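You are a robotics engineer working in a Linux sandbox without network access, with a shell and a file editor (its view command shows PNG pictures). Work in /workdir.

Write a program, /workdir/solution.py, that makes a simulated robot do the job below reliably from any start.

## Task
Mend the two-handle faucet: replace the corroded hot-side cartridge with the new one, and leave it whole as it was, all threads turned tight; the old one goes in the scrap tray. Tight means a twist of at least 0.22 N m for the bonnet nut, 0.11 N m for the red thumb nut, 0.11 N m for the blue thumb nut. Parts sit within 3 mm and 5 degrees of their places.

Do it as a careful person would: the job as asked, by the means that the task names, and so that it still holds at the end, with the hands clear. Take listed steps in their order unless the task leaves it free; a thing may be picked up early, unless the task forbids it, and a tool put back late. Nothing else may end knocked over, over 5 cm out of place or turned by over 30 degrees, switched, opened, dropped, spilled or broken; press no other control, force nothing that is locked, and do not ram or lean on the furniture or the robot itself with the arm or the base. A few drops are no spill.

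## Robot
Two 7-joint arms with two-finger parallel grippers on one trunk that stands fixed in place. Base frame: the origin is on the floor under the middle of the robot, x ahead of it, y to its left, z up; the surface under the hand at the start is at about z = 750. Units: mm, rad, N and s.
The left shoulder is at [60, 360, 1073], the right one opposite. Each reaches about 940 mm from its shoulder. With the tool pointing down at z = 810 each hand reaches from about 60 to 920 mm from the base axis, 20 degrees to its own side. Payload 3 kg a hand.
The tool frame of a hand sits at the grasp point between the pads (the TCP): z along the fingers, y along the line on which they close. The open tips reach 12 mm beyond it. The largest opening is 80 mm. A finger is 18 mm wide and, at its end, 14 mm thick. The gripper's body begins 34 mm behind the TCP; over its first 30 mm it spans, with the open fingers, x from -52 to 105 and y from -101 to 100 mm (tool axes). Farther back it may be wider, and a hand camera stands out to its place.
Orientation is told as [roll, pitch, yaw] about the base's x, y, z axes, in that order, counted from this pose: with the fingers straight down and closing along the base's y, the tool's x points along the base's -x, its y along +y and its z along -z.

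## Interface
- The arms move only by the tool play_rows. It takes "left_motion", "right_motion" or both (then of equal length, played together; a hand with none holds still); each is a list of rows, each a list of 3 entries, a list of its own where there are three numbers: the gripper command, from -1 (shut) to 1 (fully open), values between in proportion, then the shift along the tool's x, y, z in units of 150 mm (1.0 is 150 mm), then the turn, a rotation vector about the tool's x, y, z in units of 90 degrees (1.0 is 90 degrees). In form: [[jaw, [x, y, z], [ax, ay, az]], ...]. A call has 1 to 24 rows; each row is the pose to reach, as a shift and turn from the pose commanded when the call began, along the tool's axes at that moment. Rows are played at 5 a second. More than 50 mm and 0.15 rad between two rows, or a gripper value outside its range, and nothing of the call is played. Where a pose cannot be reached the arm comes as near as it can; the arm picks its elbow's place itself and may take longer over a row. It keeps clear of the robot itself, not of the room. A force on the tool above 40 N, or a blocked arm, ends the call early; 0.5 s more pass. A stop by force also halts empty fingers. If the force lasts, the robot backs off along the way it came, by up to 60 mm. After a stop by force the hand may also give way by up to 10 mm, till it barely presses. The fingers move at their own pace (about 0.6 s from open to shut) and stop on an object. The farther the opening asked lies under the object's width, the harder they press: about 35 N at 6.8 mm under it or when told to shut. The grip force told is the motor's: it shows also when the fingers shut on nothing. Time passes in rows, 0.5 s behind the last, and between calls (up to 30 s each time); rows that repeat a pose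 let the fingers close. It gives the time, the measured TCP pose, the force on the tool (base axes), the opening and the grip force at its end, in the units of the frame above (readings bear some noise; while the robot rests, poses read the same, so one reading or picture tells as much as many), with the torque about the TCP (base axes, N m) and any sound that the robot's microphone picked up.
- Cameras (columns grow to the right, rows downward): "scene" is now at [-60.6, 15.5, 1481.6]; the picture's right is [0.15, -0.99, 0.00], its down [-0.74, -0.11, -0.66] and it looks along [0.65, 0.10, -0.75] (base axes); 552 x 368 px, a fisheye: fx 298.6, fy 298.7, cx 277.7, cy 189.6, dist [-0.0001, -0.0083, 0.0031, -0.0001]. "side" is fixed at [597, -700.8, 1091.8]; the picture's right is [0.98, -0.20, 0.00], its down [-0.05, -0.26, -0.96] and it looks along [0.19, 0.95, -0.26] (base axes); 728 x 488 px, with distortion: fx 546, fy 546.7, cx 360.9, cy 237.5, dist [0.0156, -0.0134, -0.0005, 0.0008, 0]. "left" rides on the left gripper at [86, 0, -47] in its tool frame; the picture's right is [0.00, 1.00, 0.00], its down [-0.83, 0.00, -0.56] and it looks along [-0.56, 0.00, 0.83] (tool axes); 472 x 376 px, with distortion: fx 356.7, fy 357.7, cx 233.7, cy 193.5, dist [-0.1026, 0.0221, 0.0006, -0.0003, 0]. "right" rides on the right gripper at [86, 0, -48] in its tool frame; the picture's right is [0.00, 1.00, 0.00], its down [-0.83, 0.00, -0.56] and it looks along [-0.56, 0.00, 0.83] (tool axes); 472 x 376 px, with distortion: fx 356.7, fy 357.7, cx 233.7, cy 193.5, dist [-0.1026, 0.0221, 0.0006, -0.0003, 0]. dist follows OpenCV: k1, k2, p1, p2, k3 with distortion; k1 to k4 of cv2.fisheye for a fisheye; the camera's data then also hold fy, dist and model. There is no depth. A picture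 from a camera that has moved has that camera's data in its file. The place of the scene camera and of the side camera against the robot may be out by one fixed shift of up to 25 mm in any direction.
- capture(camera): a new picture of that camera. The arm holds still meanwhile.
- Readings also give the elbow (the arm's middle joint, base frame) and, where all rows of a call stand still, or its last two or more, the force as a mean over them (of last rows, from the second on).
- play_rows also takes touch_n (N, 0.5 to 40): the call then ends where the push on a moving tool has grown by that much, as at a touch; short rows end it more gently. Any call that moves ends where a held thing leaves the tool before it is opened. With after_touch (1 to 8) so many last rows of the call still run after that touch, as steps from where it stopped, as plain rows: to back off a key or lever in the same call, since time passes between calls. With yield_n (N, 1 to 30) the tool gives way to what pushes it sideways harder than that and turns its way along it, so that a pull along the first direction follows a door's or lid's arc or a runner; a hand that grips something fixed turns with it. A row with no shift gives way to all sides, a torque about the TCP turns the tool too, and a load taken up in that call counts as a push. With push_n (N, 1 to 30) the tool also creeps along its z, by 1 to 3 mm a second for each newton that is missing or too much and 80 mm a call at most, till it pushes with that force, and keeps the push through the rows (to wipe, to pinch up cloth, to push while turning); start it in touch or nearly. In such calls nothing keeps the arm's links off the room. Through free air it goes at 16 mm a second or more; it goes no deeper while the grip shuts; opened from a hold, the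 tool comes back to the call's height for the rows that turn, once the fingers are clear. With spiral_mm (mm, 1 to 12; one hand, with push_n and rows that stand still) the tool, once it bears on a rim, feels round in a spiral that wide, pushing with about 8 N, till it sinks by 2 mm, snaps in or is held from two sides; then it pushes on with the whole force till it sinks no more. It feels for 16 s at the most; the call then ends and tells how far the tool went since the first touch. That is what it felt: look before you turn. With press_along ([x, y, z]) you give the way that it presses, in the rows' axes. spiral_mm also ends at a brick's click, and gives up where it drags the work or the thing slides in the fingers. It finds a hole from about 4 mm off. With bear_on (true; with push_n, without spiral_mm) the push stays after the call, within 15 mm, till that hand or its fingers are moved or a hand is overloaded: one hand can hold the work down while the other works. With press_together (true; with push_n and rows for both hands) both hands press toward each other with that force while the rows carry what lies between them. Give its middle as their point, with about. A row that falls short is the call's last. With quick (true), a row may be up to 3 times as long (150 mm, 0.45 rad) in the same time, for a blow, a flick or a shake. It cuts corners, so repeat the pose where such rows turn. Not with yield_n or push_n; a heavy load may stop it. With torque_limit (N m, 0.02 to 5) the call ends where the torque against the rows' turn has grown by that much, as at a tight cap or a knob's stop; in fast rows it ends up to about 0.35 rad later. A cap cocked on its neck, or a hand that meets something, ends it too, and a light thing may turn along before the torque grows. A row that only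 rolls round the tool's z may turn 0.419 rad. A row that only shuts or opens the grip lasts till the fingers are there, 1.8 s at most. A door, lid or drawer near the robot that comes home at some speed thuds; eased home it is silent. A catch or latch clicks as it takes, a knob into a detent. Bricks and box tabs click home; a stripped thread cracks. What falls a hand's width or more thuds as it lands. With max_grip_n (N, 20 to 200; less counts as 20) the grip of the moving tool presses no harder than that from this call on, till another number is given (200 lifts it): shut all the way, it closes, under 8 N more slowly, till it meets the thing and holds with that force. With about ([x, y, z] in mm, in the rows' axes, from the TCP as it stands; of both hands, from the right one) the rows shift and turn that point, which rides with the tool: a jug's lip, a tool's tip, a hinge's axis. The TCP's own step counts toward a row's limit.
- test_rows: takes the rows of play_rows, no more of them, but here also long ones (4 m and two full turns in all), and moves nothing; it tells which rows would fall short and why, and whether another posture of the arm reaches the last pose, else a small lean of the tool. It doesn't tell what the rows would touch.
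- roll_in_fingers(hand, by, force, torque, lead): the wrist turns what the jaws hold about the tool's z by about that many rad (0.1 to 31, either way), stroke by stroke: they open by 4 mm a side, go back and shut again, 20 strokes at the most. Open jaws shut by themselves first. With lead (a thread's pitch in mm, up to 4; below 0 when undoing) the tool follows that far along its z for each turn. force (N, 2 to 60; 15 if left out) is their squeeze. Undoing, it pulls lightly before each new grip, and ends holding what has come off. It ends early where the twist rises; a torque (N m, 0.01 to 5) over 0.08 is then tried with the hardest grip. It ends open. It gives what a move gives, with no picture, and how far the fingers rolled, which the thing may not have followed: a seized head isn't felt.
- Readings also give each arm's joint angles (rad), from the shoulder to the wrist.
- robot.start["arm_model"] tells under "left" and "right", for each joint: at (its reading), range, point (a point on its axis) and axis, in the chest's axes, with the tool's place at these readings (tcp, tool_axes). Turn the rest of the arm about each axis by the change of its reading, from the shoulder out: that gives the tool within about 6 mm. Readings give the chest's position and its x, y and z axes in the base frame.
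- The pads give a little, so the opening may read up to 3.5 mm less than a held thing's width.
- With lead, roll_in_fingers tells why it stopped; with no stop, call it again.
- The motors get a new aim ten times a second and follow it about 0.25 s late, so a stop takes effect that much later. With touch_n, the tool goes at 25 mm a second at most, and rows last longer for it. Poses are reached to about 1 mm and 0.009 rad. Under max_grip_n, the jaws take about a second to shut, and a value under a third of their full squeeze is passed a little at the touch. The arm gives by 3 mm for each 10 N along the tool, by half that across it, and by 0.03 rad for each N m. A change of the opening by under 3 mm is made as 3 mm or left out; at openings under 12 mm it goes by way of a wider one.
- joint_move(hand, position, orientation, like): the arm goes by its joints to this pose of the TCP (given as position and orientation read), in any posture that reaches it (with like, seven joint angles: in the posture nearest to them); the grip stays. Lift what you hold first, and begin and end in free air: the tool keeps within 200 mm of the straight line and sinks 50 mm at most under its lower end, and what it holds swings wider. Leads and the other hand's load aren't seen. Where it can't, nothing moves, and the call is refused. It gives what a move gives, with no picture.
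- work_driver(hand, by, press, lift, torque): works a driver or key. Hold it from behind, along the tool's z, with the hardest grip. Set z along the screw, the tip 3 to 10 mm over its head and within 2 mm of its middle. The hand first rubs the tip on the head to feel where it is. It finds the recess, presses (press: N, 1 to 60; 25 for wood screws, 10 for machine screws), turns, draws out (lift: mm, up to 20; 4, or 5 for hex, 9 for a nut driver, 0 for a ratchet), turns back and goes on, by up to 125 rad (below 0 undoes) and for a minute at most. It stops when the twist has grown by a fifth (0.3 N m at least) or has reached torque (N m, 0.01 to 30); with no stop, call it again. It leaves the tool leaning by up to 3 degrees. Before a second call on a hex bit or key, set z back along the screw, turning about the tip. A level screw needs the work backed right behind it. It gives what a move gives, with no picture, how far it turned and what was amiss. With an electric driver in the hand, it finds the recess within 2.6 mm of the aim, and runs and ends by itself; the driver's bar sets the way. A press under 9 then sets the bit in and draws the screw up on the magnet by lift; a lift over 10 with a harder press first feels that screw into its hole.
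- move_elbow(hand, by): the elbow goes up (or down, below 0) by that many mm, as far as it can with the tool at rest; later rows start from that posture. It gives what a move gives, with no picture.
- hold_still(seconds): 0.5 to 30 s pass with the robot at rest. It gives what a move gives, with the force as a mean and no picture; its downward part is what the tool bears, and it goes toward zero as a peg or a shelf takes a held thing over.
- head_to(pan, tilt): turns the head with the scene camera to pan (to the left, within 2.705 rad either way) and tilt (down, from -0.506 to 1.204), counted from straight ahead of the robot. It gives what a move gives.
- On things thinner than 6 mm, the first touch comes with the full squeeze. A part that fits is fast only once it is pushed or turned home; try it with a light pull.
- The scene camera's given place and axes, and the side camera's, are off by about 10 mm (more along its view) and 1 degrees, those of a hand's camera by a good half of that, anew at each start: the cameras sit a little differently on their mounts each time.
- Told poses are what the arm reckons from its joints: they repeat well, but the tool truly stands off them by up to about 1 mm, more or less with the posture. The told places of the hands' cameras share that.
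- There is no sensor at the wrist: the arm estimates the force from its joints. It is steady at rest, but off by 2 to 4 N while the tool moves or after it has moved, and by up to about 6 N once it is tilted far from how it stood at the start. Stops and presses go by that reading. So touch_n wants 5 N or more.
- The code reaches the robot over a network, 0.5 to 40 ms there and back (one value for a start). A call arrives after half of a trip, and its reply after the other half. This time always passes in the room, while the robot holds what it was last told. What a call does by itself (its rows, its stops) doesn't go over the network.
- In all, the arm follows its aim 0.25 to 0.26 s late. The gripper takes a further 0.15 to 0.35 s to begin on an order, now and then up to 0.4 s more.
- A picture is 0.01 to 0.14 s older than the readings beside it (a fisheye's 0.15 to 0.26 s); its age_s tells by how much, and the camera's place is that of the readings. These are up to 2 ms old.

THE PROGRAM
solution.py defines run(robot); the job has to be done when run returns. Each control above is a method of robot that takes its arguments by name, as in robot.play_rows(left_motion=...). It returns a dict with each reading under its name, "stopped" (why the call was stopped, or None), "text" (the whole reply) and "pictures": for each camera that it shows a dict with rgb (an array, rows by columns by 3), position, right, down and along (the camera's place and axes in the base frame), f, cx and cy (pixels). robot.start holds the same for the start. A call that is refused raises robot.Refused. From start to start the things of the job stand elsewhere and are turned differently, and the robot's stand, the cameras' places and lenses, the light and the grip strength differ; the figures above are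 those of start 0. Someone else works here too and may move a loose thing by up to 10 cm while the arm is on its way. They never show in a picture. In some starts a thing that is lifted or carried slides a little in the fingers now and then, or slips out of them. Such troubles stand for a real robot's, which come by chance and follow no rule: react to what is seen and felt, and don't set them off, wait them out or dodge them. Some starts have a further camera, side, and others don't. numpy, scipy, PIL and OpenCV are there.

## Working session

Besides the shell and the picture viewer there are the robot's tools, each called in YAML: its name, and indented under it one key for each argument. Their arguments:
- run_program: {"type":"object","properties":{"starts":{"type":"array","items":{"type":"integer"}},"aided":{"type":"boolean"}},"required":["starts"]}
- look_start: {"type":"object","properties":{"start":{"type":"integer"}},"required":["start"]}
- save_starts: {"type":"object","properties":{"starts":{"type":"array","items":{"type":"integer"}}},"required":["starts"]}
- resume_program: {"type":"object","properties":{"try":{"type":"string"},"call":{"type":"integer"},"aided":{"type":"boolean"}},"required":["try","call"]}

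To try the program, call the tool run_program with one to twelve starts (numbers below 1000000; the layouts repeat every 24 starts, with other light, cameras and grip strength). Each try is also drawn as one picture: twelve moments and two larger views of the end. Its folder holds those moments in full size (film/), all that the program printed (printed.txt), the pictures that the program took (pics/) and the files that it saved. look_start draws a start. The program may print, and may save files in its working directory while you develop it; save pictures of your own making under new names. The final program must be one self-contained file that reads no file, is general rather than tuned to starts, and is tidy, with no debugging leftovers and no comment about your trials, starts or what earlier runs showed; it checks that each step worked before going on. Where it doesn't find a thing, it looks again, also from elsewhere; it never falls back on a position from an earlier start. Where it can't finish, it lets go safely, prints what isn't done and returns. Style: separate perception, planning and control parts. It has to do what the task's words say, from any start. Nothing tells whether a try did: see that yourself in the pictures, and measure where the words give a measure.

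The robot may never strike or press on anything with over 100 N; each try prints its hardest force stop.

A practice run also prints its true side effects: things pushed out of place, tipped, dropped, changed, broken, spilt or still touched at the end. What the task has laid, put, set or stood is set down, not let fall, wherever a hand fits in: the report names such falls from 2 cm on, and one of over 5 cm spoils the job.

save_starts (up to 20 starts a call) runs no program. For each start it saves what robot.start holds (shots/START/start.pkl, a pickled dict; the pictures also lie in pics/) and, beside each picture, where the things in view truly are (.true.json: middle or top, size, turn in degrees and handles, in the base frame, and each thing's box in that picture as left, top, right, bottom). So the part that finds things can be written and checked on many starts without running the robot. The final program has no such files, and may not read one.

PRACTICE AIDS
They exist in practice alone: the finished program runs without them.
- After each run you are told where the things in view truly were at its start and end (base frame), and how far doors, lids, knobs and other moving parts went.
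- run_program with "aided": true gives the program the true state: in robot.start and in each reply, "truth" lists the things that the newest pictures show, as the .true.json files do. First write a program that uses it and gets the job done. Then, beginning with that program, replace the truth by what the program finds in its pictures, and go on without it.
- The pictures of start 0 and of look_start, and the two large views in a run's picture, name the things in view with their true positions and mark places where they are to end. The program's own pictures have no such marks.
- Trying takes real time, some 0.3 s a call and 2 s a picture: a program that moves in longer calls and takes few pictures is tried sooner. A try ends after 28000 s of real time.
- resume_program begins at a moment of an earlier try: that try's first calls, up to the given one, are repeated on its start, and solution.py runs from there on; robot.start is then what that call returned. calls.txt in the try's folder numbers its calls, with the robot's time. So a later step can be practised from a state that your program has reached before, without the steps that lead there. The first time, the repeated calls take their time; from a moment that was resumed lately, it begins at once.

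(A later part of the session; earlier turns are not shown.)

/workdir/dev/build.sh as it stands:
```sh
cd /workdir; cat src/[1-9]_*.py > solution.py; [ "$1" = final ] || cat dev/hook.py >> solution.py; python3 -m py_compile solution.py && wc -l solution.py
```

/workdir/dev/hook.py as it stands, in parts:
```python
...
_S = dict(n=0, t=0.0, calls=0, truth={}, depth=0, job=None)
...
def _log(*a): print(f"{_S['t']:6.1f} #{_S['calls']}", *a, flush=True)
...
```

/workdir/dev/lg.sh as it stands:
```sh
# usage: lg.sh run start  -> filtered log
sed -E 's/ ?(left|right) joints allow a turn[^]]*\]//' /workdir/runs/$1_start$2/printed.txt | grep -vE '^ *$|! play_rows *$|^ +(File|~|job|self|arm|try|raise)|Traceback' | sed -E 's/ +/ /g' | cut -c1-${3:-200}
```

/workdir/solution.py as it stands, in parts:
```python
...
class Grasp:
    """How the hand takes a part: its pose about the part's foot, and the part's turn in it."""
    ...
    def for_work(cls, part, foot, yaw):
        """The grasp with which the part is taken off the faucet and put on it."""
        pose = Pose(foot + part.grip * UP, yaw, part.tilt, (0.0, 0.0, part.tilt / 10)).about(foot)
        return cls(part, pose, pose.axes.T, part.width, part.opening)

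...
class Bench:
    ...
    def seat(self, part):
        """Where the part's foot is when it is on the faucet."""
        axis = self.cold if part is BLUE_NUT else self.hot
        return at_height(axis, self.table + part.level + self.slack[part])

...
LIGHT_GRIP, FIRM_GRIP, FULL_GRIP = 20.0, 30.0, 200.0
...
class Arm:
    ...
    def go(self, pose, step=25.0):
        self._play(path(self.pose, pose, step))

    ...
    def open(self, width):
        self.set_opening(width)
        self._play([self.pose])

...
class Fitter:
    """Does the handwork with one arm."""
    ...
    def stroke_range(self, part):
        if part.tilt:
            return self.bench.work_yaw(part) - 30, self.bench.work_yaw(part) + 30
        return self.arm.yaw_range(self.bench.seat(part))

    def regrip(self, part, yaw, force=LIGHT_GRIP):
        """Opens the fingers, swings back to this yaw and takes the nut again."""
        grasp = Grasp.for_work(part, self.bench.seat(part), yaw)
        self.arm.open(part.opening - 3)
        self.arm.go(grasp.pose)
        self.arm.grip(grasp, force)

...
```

View /tmp/ends.png

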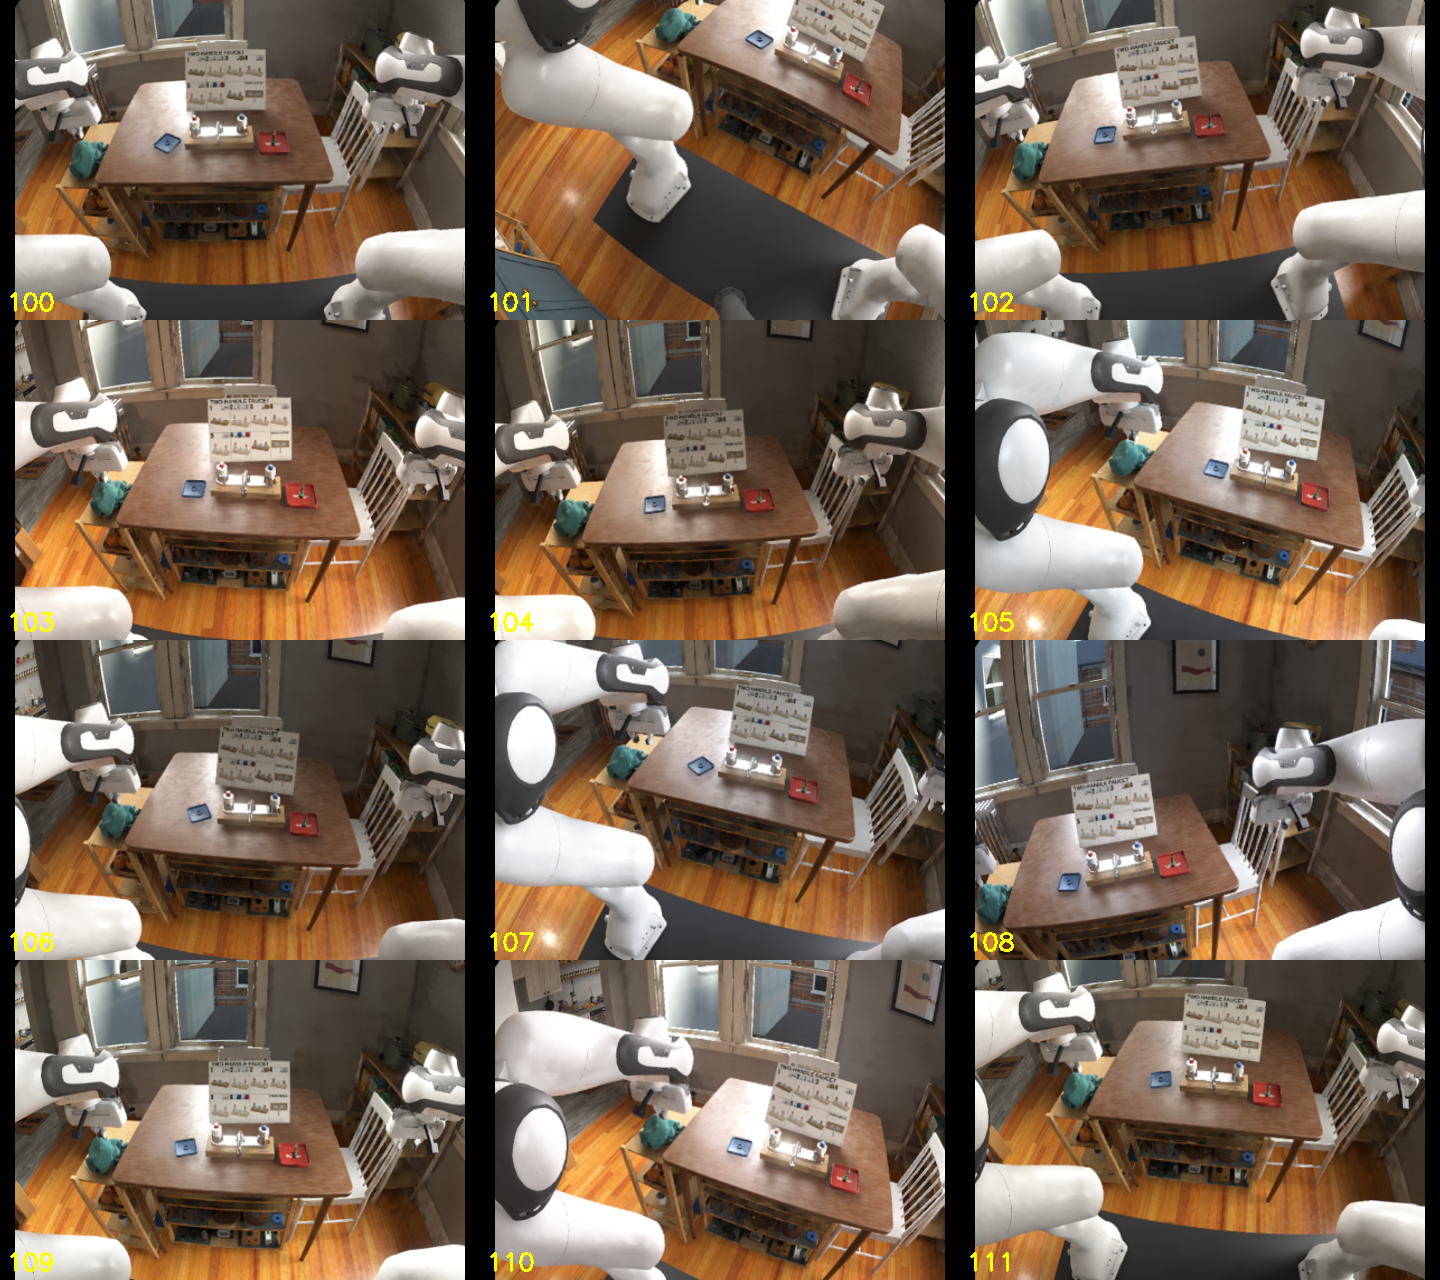

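```bash
cd /workdir; bash dev/build.sh; cat >> solution.py <<'E'

_tighten = Fitter.tighten
def _yaw_of(part):
    return next((t['yaw'] for t in _S['last'].get('truth') or [] if t['name'] == part.name), None)
def _measured_tighten(self, part):
    _tighten(self, part)
    arm = self.arm; yaw = np.mean(self.stroke_range(part)) + 30; before = _yaw_of(part)
    def series():
        out = []
        for a in np.arange(4.0, 50, 5):
            arm.go(replace(arm.pose, yaw=yaw - a)); out.append(_S['last'][arm.side + '_moment'][2])
        return np.array(out)
    arm.open(part.opening - 3); arm.go(Grasp.for_work(part, self.bench.seat(part), yaw).pose)
    free = series()
    self.regrip(part, yaw, FIRM_GRIP)
    held = series()
    _log('TWIST', part.name, 'nut yaw', before, '->', _yaw_of(part), 'net Nm', ' '.join(f'{x:.2f}' for x in held - free), 'mean %.2f' % np.mean(held - free))
Fitter.tighten = _measured_tighten
E
python3 -m py_compile solution.py && echo ok
```

```text
1741 solution.py
ok
```

run_program:
  starts: [112,113,114,115,116,117]
  aided: true

```text
start 112: the program ran to its end; ended at 1023 s after 757 calls; force stops 0; side effects: none; picture: runs/033_start112/film.png
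truly, at the start (base frame, mm): two-handle faucet middle [730.0, 60.0, 816.0], turned -90.0 degrees; new cartridge middle [751.0, 283.0, 790.0], turned -3.0 degrees; trim cover middle [773.0, 162.0, 818.0], turned -90.0 degrees; faucet handle middle [773.0, 162.0, 852.0], turned -90.0 degrees; trim cover middle [773.0, -42.0, 818.0], turned -90.0 degrees; faucet handle middle [773.0, -42.0, 852.0], turned -90.0 degrees; red thumb nut middle [773.0, 162.0, 874.0], turned -90.0 degrees; blue thumb nut middle [773.0, -42.0, 874.0], turned -90.0 degrees; scrap tray inside top [740.0, -180.0, 754.0], turned -90.0 degrees; spares dish middle [751.0, 283.0, 757.0], turned -93.0 degrees; scrap tray middle [740.0, -180.0, 761.0], turned -90.0 degrees
truly, at the end (base frame, mm): two-handle faucet middle [729.0, 61.0, 816.0], turned -90.0 degrees; new cartridge middle [771.0, 162.0, 838.0], turned 12.0 degrees; trim cover middle [771.0, 163.0, 818.0], turned -93.0 degrees; faucet handle middle [771.0, 163.0, 852.0], turned -90.0 degrees; trim cover middle [772.0, -40.0, 818.0], turned -90.0 degrees; faucet handle middle [772.0, -41.0, 852.0], turned -91.0 degrees; red thumb nut middle [771.0, 163.0, 874.0], turned 152.0 degrees; blue thumb nut middle [772.0, -41.0, 874.0], turned -110.0 degrees; corroded hot-side cartridge middle [738.0, -181.0, 790.0], turned -90.0 degrees; scrap tray inside top [740.0, -180.0, 754.0], turned -90.0 degrees
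truly, parts that move: brown carton back bottom flap turns from 90 (shut) to 0 (open) degrees: 0 at the start, 0 to 0 on the way, 0 at the end; brown carton front bottom flap turns from 90 (shut) to 0 (open) degrees: 0 at the start, 0 to 0 on the way, 0 at the end; brown carton left bottom flap turns from 90 (shut) to 0 (open) degrees: 0 at the start, 0 to 0 on the way, 0 at the end

start 113: the program ran to its end; ended at 929 s after 704 calls; force stops 0; side effects: none; picture: runs/033_start113/film.png
truly, at the start (base frame, mm): two-handle faucet middle [730.0, 60.0, 816.0], turned -90.0 degrees; new cartridge middle [754.0, 308.0, 790.0], turned 11.0 degrees; trim cover middle [773.0, 162.0, 818.0], turned -90.0 degrees; faucet handle middle [773.0, 162.0, 852.0], turned -90.0 degrees; trim cover middle [773.0, -42.0, 818.0], turned -90.0 degrees; faucet handle middle [773.0, -42.0, 852.0], turned -90.0 degrees; red thumb nut middle [773.0, 162.0, 874.0], turned -90.0 degrees; blue thumb nut middle [773.0, -42.0, 874.0], turned -90.0 degrees; scrap tray inside top [740.0, -180.0, 754.0], turned -90.0 degrees; spares dish middle [754.0, 308.0, 757.0], turned -79.0 degrees; scrap tray middle [740.0, -180.0, 761.0], turned -90.0 degrees
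truly, at the end (base frame, mm): two-handle faucet middle [731.0, 62.0, 816.0], turned -90.0 degrees; new cartridge middle [774.0, 163.0, 838.0], turned 10.0 degrees; trim cover middle [775.0, 164.0, 818.0], turned -90.0 degrees; faucet handle middle [774.0, 164.0, 852.0], turned -90.0 degrees; trim cover middle [774.0, -39.0, 818.0], turned -90.0 degrees; faucet handle middle [773.0, -40.0, 852.0], turned -91.0 degrees; red thumb nut middle [773.0, 164.0, 874.0], turned 158.0 degrees; blue thumb nut middle [773.0, -40.0, 874.0], turned -105.0 degrees; corroded hot-side cartridge middle [736.0, -181.0, 790.0], turned -90.0 degrees; scrap tray inside top [740.0, -180.0, 754.0], turned -90.0 degrees
truly, parts that move: brown carton back bottom flap turns from 90 (shut) to 0 (open) degrees: 0 at the start, 0 to 0 on the way, 0 at the end; brown carton front bottom flap turns from 90 (shut) to 0 (open) degrees: 0 at the start, 0 to 0 on the way, 0 at the end; brown carton left bottom flap turns from 90 (shut) to 0 (open) degrees: 0 at the start, 0 to 0 on the way, 0 at the end

start 114: the program ran to its end; ended at 1028 s after 767 calls; force stops 0; side effects: none; picture: runs/033_start114/film.png
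truly, at the start (base frame, mm): two-handle faucet middle [730.0, 60.0, 816.0], turned -90.0 degrees; new cartridge middle [769.0, 304.0, 790.0], turned 27.0 degrees; trim cover middle [773.0, 162.0, 818.0], turned -90.0 degrees; faucet handle middle [773.0, 162.0, 852.0], turned -90.0 degrees; trim cover middle [773.0, -42.0, 818.0], turned -90.0 degrees; faucet handle middle [773.0, -42.0, 852.0], turned -90.0 degrees; red thumb nut middle [773.0, 162.0, 874.0], turned -90.0 degrees; blue thumb nut middle [773.0, -42.0, 874.0], turned -90.0 degrees; scrap tray inside top [740.0, -180.0, 754.0], turned -90.0 degrees; scrap tray middle [740.0, -180.0, 761.0], turned -90.0 degrees; spares dish middle [769.0, 304.0, 757.0], turned -63.0 degrees
truly, at the end (base frame, mm): two-handle faucet middle [732.0, 62.0, 816.0], turned -91.0 degrees; new cartridge middle [776.0, 163.0, 838.0], turned 27.0 degrees; trim cover middle [777.0, 163.0, 818.0], turned -90.0 degrees; faucet handle middle [777.0, 163.0, 852.0], turned -90.0 degrees; trim cover middle [774.0, -40.0, 818.0], turned -91.0 degrees; faucet handle middle [774.0, -40.0, 852.0], turned -91.0 degrees; red thumb nut middle [777.0, 163.0, 874.0], turned 158.0 degrees; blue thumb nut middle [774.0, -40.0, 874.0], turned -105.0 degrees; corroded hot-side cartridge middle [733.0, -181.0, 790.0], turned -90.0 degrees; scrap tray inside top [740.0, -180.0, 754.0], turned -90.0 degrees
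truly, parts that move: brown carton back bottom flap turns from 90 (shut) to 0 (open) degrees: 0 at the start, 0 to 0 on the way, 0 at the end; brown carton front bottom flap turns from 90 (shut) to 0 (open) degrees: 0 at the start, 0 to 0 on the way, 0 at the end; brown carton left bottom flap turns from 90 (shut) to 0 (open) degrees: 0 at the start, 0 to 0 on the way, 0 at the end

start 115: the program ran to its end; ended at 922 s after 709 calls; force stops 0; side effects: none; picture: runs/033_start115/film.png
truly, at the start (base frame, mm): two-handle faucet middle [730.0, 10.0, 816.0], turned -90.0 degrees; new cartridge middle [756.0, 235.0, 790.0], turned 3.0 degrees; trim cover middle [773.0, 112.0, 818.0], turned -90.0 degrees; faucet handle middle [773.0, 112.0, 852.0], turned -90.0 degrees; trim cover middle [773.0, -92.0, 818.0], turned -90.0 degrees; faucet handle middle [773.0, -92.0, 852.0], turned -90.0 degrees; red thumb nut middle [773.0, 112.0, 874.0], turned -90.0 degrees; blue thumb nut middle [773.0, -92.0, 874.0], turned -90.0 degrees; scrap tray inside top [740.0, -230.0, 754.0], turned -90.0 degrees; spares dish middle [756.0, 235.0, 757.0], turned -87.0 degrees; scrap tray middle [740.0, -230.0, 761.0], turned -90.0 degrees
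truly, at the end (base frame, mm): two-handle faucet middle [732.0, 12.0, 816.0], turned -91.0 degrees; new cartridge middle [775.0, 113.0, 838.0], turned 6.0 degrees; trim cover middle [776.0, 113.0, 818.0], turned -90.0 degrees; faucet handle middle [775.0, 113.0, 852.0], turned -91.0 degrees; trim cover middle [773.0, -90.0, 818.0], turned -91.0 degrees; faucet handle middle [773.0, -90.0, 852.0], turned -91.0 degrees; red thumb nut middle [775.0, 113.0, 874.0], turned 154.0 degrees; blue thumb nut middle [773.0, -90.0, 874.0], turned -107.0 degrees; corroded hot-side cartridge middle [734.0, -231.0, 790.0], turned -90.0 degrees; scrap tray inside top [740.0, -230.0, 754.0], turned -90.0 degrees
truly, parts that move: brown carton back bottom flap turns from 90 (shut) to 0 (open) degrees: 0 at the start, 0 to 0 on the way, 0 at the end; brown carton front bottom flap turns from 90 (shut) to 0 (open) degrees: 0 at the start, 0 to 0 on the way, 0 at the end; brown carton left bottom flap turns from 90 (shut) to 0 (open) degrees: 0 at the start, 0 to 0 on the way, 0 at the end

start 116: the program ran to its end; ended at 908 s after 706 calls; force stops 0; side effects: none; picture: runs/033_start116/film.png
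truly, at the start (base frame, mm): two-handle faucet middle [730.0, 60.0, 816.0], turned -90.0 degrees; new cartridge middle [770.0, 306.0, 790.0], turned -8.0 degrees; trim cover middle [773.0, 162.0, 818.0], turned -90.0 degrees; faucet handle middle [773.0, 162.0, 852.0], turned -90.0 degrees; trim cover middle [773.0, -42.0, 818.0], turned -90.0 degrees; faucet handle middle [773.0, -42.0, 852.0], turned -90.0 degrees; red thumb nut middle [773.0, 162.0, 874.0], turned -90.0 degrees; blue thumb nut middle [773.0, -42.0, 874.0], turned -90.0 degrees; scrap tray inside top [740.0, -180.0, 754.0], turned -90.0 degrees; scrap tray middle [740.0, -180.0, 761.0], turned -90.0 degrees; spares dish middle [770.0, 306.0, 757.0], turned -98.0 degrees
truly, at the end (base frame, mm): two-handle faucet middle [728.0, 61.0, 816.0], turned -89.0 degrees; new cartridge middle [768.0, 163.0, 838.0], turned -9.0 degrees; trim cover middle [768.0, 163.0, 818.0], turned -90.0 degrees; faucet handle middle [768.0, 163.0, 852.0], turned -91.0 degrees; trim cover middle [772.0, -40.0, 818.0], turned -89.0 degrees; faucet handle middle [772.0, -40.0, 852.0], turned -90.0 degrees; red thumb nut middle [769.0, 163.0, 874.0], turned -2.0 degrees; blue thumb nut middle [772.0, -40.0, 874.0], turned -107.0 degrees; corroded hot-side cartridge middle [736.0, -181.0, 790.0], turned -89.0 degrees; scrap tray inside top [740.0, -180.0, 754.0], turned -90.0 degrees
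truly, parts that move: brown carton back bottom flap turns from 90 (shut) to 0 (open) degrees: 0 at the start, 0 to 0 on the way, 0 at the end; brown carton front bottom flap turns from 90 (shut) to 0 (open) degrees: 0 at the start, 0 to 0 on the way, 0 at the end; brown carton left bottom flap turns from 90 (shut) to 0 (open) degrees: 0 at the start, 0 to 0 on the way, 0 at the end

start 117: the program ran to its end; ended at 899 s after 695 calls; force stops 0; side effects: none; picture: runs/033_start117/film.png
truly, at the start (base frame, mm): two-handle faucet middle [730.0, 10.0, 816.0], turned -90.0 degrees; new cartridge middle [765.0, 255.0, 790.0], turned -12.0 degrees; trim cover middle [773.0, 112.0, 818.0], turned -90.0 degrees; faucet handle middle [773.0, 112.0, 852.0], turned -90.0 degrees; trim cover middle [773.0, -92.0, 818.0], turned -90.0 degrees; faucet handle middle [773.0, -92.0, 852.0], turned -90.0 degrees; red thumb nut middle [773.0, 112.0, 874.0], turned -90.0 degrees; blue thumb nut middle [773.0, -92.0, 874.0], turned -90.0 degrees; scrap tray inside top [740.0, -230.0, 754.0], turned -90.0 degrees; scrap tray middle [740.0, -230.0, 761.0], turned -90.0 degrees
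truly, at the end (base frame, mm): two-handle faucet middle [730.0, 10.0, 816.0], turned -90.0 degrees; new cartridge middle [774.0, 112.0, 838.0], turned -12.0 degrees; trim cover middle [774.0, 112.0, 818.0], turned -90.0 degrees; faucet handle middle [775.0, 112.0, 852.0], turned -90.0 degrees; trim cover middle [772.0, -92.0, 818.0], turned -90.0 degrees; faucet handle middle [773.0, -92.0, 852.0], turned -91.0 degrees; red thumb nut middle [774.0, 112.0, 874.0], turned 154.0 degrees; blue thumb nut middle [773.0, -92.0, 874.0], turned -107.0 degrees; corroded hot-side cartridge middle [734.0, -230.0, 790.0], turned -91.0 degrees; scrap tray inside top [740.0, -230.0, 754.0], turned -90.0 degrees
truly, parts that move: brown carton back bottom flap turns from 90 (shut) to 0 (open) degrees: 0 at the start, 0 to 0 on the way, 0 at the end; brown carton front bottom flap turns from 90 (shut) to 0 (open) degrees: 0 at the start, 0 to 0 on the way, 0 at the end; brown carton left bottom flap turns from 90 (shut) to 0 (open) degrees: 0 at the start, 0 to 0 on the way, 0 at the end
```

```bash
cd /workdir; cp dev/final_032.py solution.py; R=$(ls runs | tail -1 | cut -d_ -f1); for s in 112 113 114 115 116 117; do echo "== $s"; bash dev/lg.sh $R $s 200 | grep -E 'TWIST|While|Not done|mended|Error|crack'; done
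```

```text
== 112
While trying to fit the bonnet nut: the bonnet nut does not go home.
 782.1 #546 TWIST bonnet nut nut yaw -100.0 -> -101.0 net Nm 0.19 0.10 0.24 0.20 0.52 0.56 0.54 0.51 0.30 0.11 mean 0.33
 954.3 #691 TWIST red thumb nut nut yaw 154.0 -> 153.0 net Nm 0.16 0.08 0.27 0.21 0.31 0.15 0.33 0.23 0.16 0.11 mean 0.20
1016.2 #753 TWIST blue thumb nut nut yaw -108.0 -> -110.0 net Nm 0.36 0.17 0.17 0.14 0.05 0.29 0.11 0.22 0.50 0.46 mean 0.25
The faucet is mended and the old cartridge is in the scrap tray.
== 113
 688.6 #502 TWIST bonnet nut nut yaw -37.0 -> -38.0 net Nm 0.11 0.14 0.03 0.30 0.48 0.32 0.21 0.14 0.01 0.41 mean 0.22
 869.8 #649 TWIST red thumb nut nut yaw 159.0 -> 158.0 net Nm 0.04 0.06 0.12 0.21 0.24 0.07 0.05 0.20 -0.13 0.14 mean 0.10
 922.6 #700 TWIST blue thumb nut nut yaw -103.0 -> -105.0 net Nm 0.12 0.41 0.17 0.06 0.13 0.08 -0.20 -0.04 0.15 0.04 mean 0.09
The faucet is mended and the old cartridge is in the scrap tray.
== 114
 669.0 #499 TWIST bonnet nut nut yaw -99.0 -> -99.0 net Nm 0.34 0.11 0.00 0.17 0.41 -0.07 0.26 0.20 0.10 0.16 mean 0.17
While trying to fit the handle: the handle has slipped out of the fingers.
While trying to fit the handle: the handle has slipped out of the fingers.
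 970.7 #712 TWIST red thumb nut nut yaw 158.0 -> 158.0 net Nm 0.07 0.24 0.23 0.22 0.24 0.37 0.25 0.14 0.03 0.01 mean 0.18
1020.8 #763 TWIST blue thumb nut nut yaw -104.0 -> -105.0 net Nm -0.08 0.00 0.08 0.21 0.02 0.11 0.09 0.03 0.31 0.03 mean 0.08
The faucet is mended and the old cartridge is in the scrap tray.
== 115
 692.3 #508 TWIST bonnet nut nut yaw -40.0 -> -41.0 net Nm 0.46 0.52 0.16 0.24 0.31 0.74 0.50 0.33 0.02 0.21 mean 0.35
 864.4 #654 TWIST red thumb nut nut yaw 155.0 -> 154.0 net Nm -0.11 0.28 0.04 0.19 0.22 0.37 0.42 0.18 0.12 0.33 mean 0.20
 915.9 #705 TWIST blue thumb nut nut yaw -105.0 -> -107.0 net Nm 0.19 0.29 0.34 0.30 0.15 0.18 -0.25 0.20 0.30 0.21 mean 0.19
The faucet is mended and the old cartridge is in the scrap tray.
== 116
 664.3 #495 TWIST bonnet nut nut yaw -101.0 -> -102.0 net Nm 0.59 0.39 0.04 0.12 0.47 0.47 0.27 0.19 0.43 -0.10 mean 0.29
 849.2 #651 TWIST red thumb nut nut yaw -1.0 -> -2.0 net Nm 0.29 0.25 0.26 0.00 0.28 0.15 -0.04 0.13 0.11 0.14 mean 0.16
 899.9 #702 TWIST blue thumb nut nut yaw -105.0 -> -107.0 net Nm 0.18 0.36 0.15 0.34 0.18 0.07 0.18 0.17 0.16 0.33 mean 0.21
The faucet is mended and the old cartridge is in the scrap tray.
== 117
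 666.5 #496 TWIST bonnet nut nut yaw -100.0 -> -101.0 net Nm 0.68 0.05 0.21 0.00 0.45 0.30 0.37 0.21 0.17 0.09 mean 0.25
 839.9 #640 TWIST red thumb nut nut yaw 155.0 -> 154.0 net Nm 0.13 0.27 0.37 -0.04 0.30 0.21 0.24 0.08 0.09 0.13 mean 0.18
 891.9 #691 TWIST blue thumb nut nut yaw -104.0 -> -107.0 net Nm 0.26 0.28 0.33 0.25 0.25 0.02 0.02 -0.02 0.31 -0.01 mean 0.17
The faucet is mended and the old cartridge is in the scrap tray.
```

```bash
cd /workdir && cmp solution.py dev/final_032.py && echo same && wc -l solution.py && grep -n "open(\|pickle\|truth\|np.load\|imread" solution.py | head
```

```text
same
1655 solution.py
1093:    def open(self, width):
1099:            self.open(self.held.opening)
1110:            self.open(grasp.opening)
1123:            self.open(held.opening)
1444:        self.arm.open(part.opening - 3)
```

```bash
cd /workdir && ls && ls tries 2>/dev/null | tail -5; ls dev
```

```text
__pycache__
dev
pics
runs
shots
solution.py
src
src_013
src_020
start0
tab.py
5_job_old.py
base.py
build.sh
cover.py
drops.py
ds.py
e1.py
e2.py
e3.py
e4.py
e5.py
e6.py
e7.py
e8.py
exp1.py
exp2.py
exp3.py
exp4.py
exp5.py
exp6.py
final_032.py
hook.py
kin.py
lg.sh
mock.py
mont.py
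mz.py
p14.py
per0.py
pr.sh
t1.py
t10.py
t11.py
t12.py
t2.py
t3.py
t4.py
t5.out
t5.py
t6.py
t7.py
t8.py
t9.py
tools.py
v1.py
v2.py
v3.py
```

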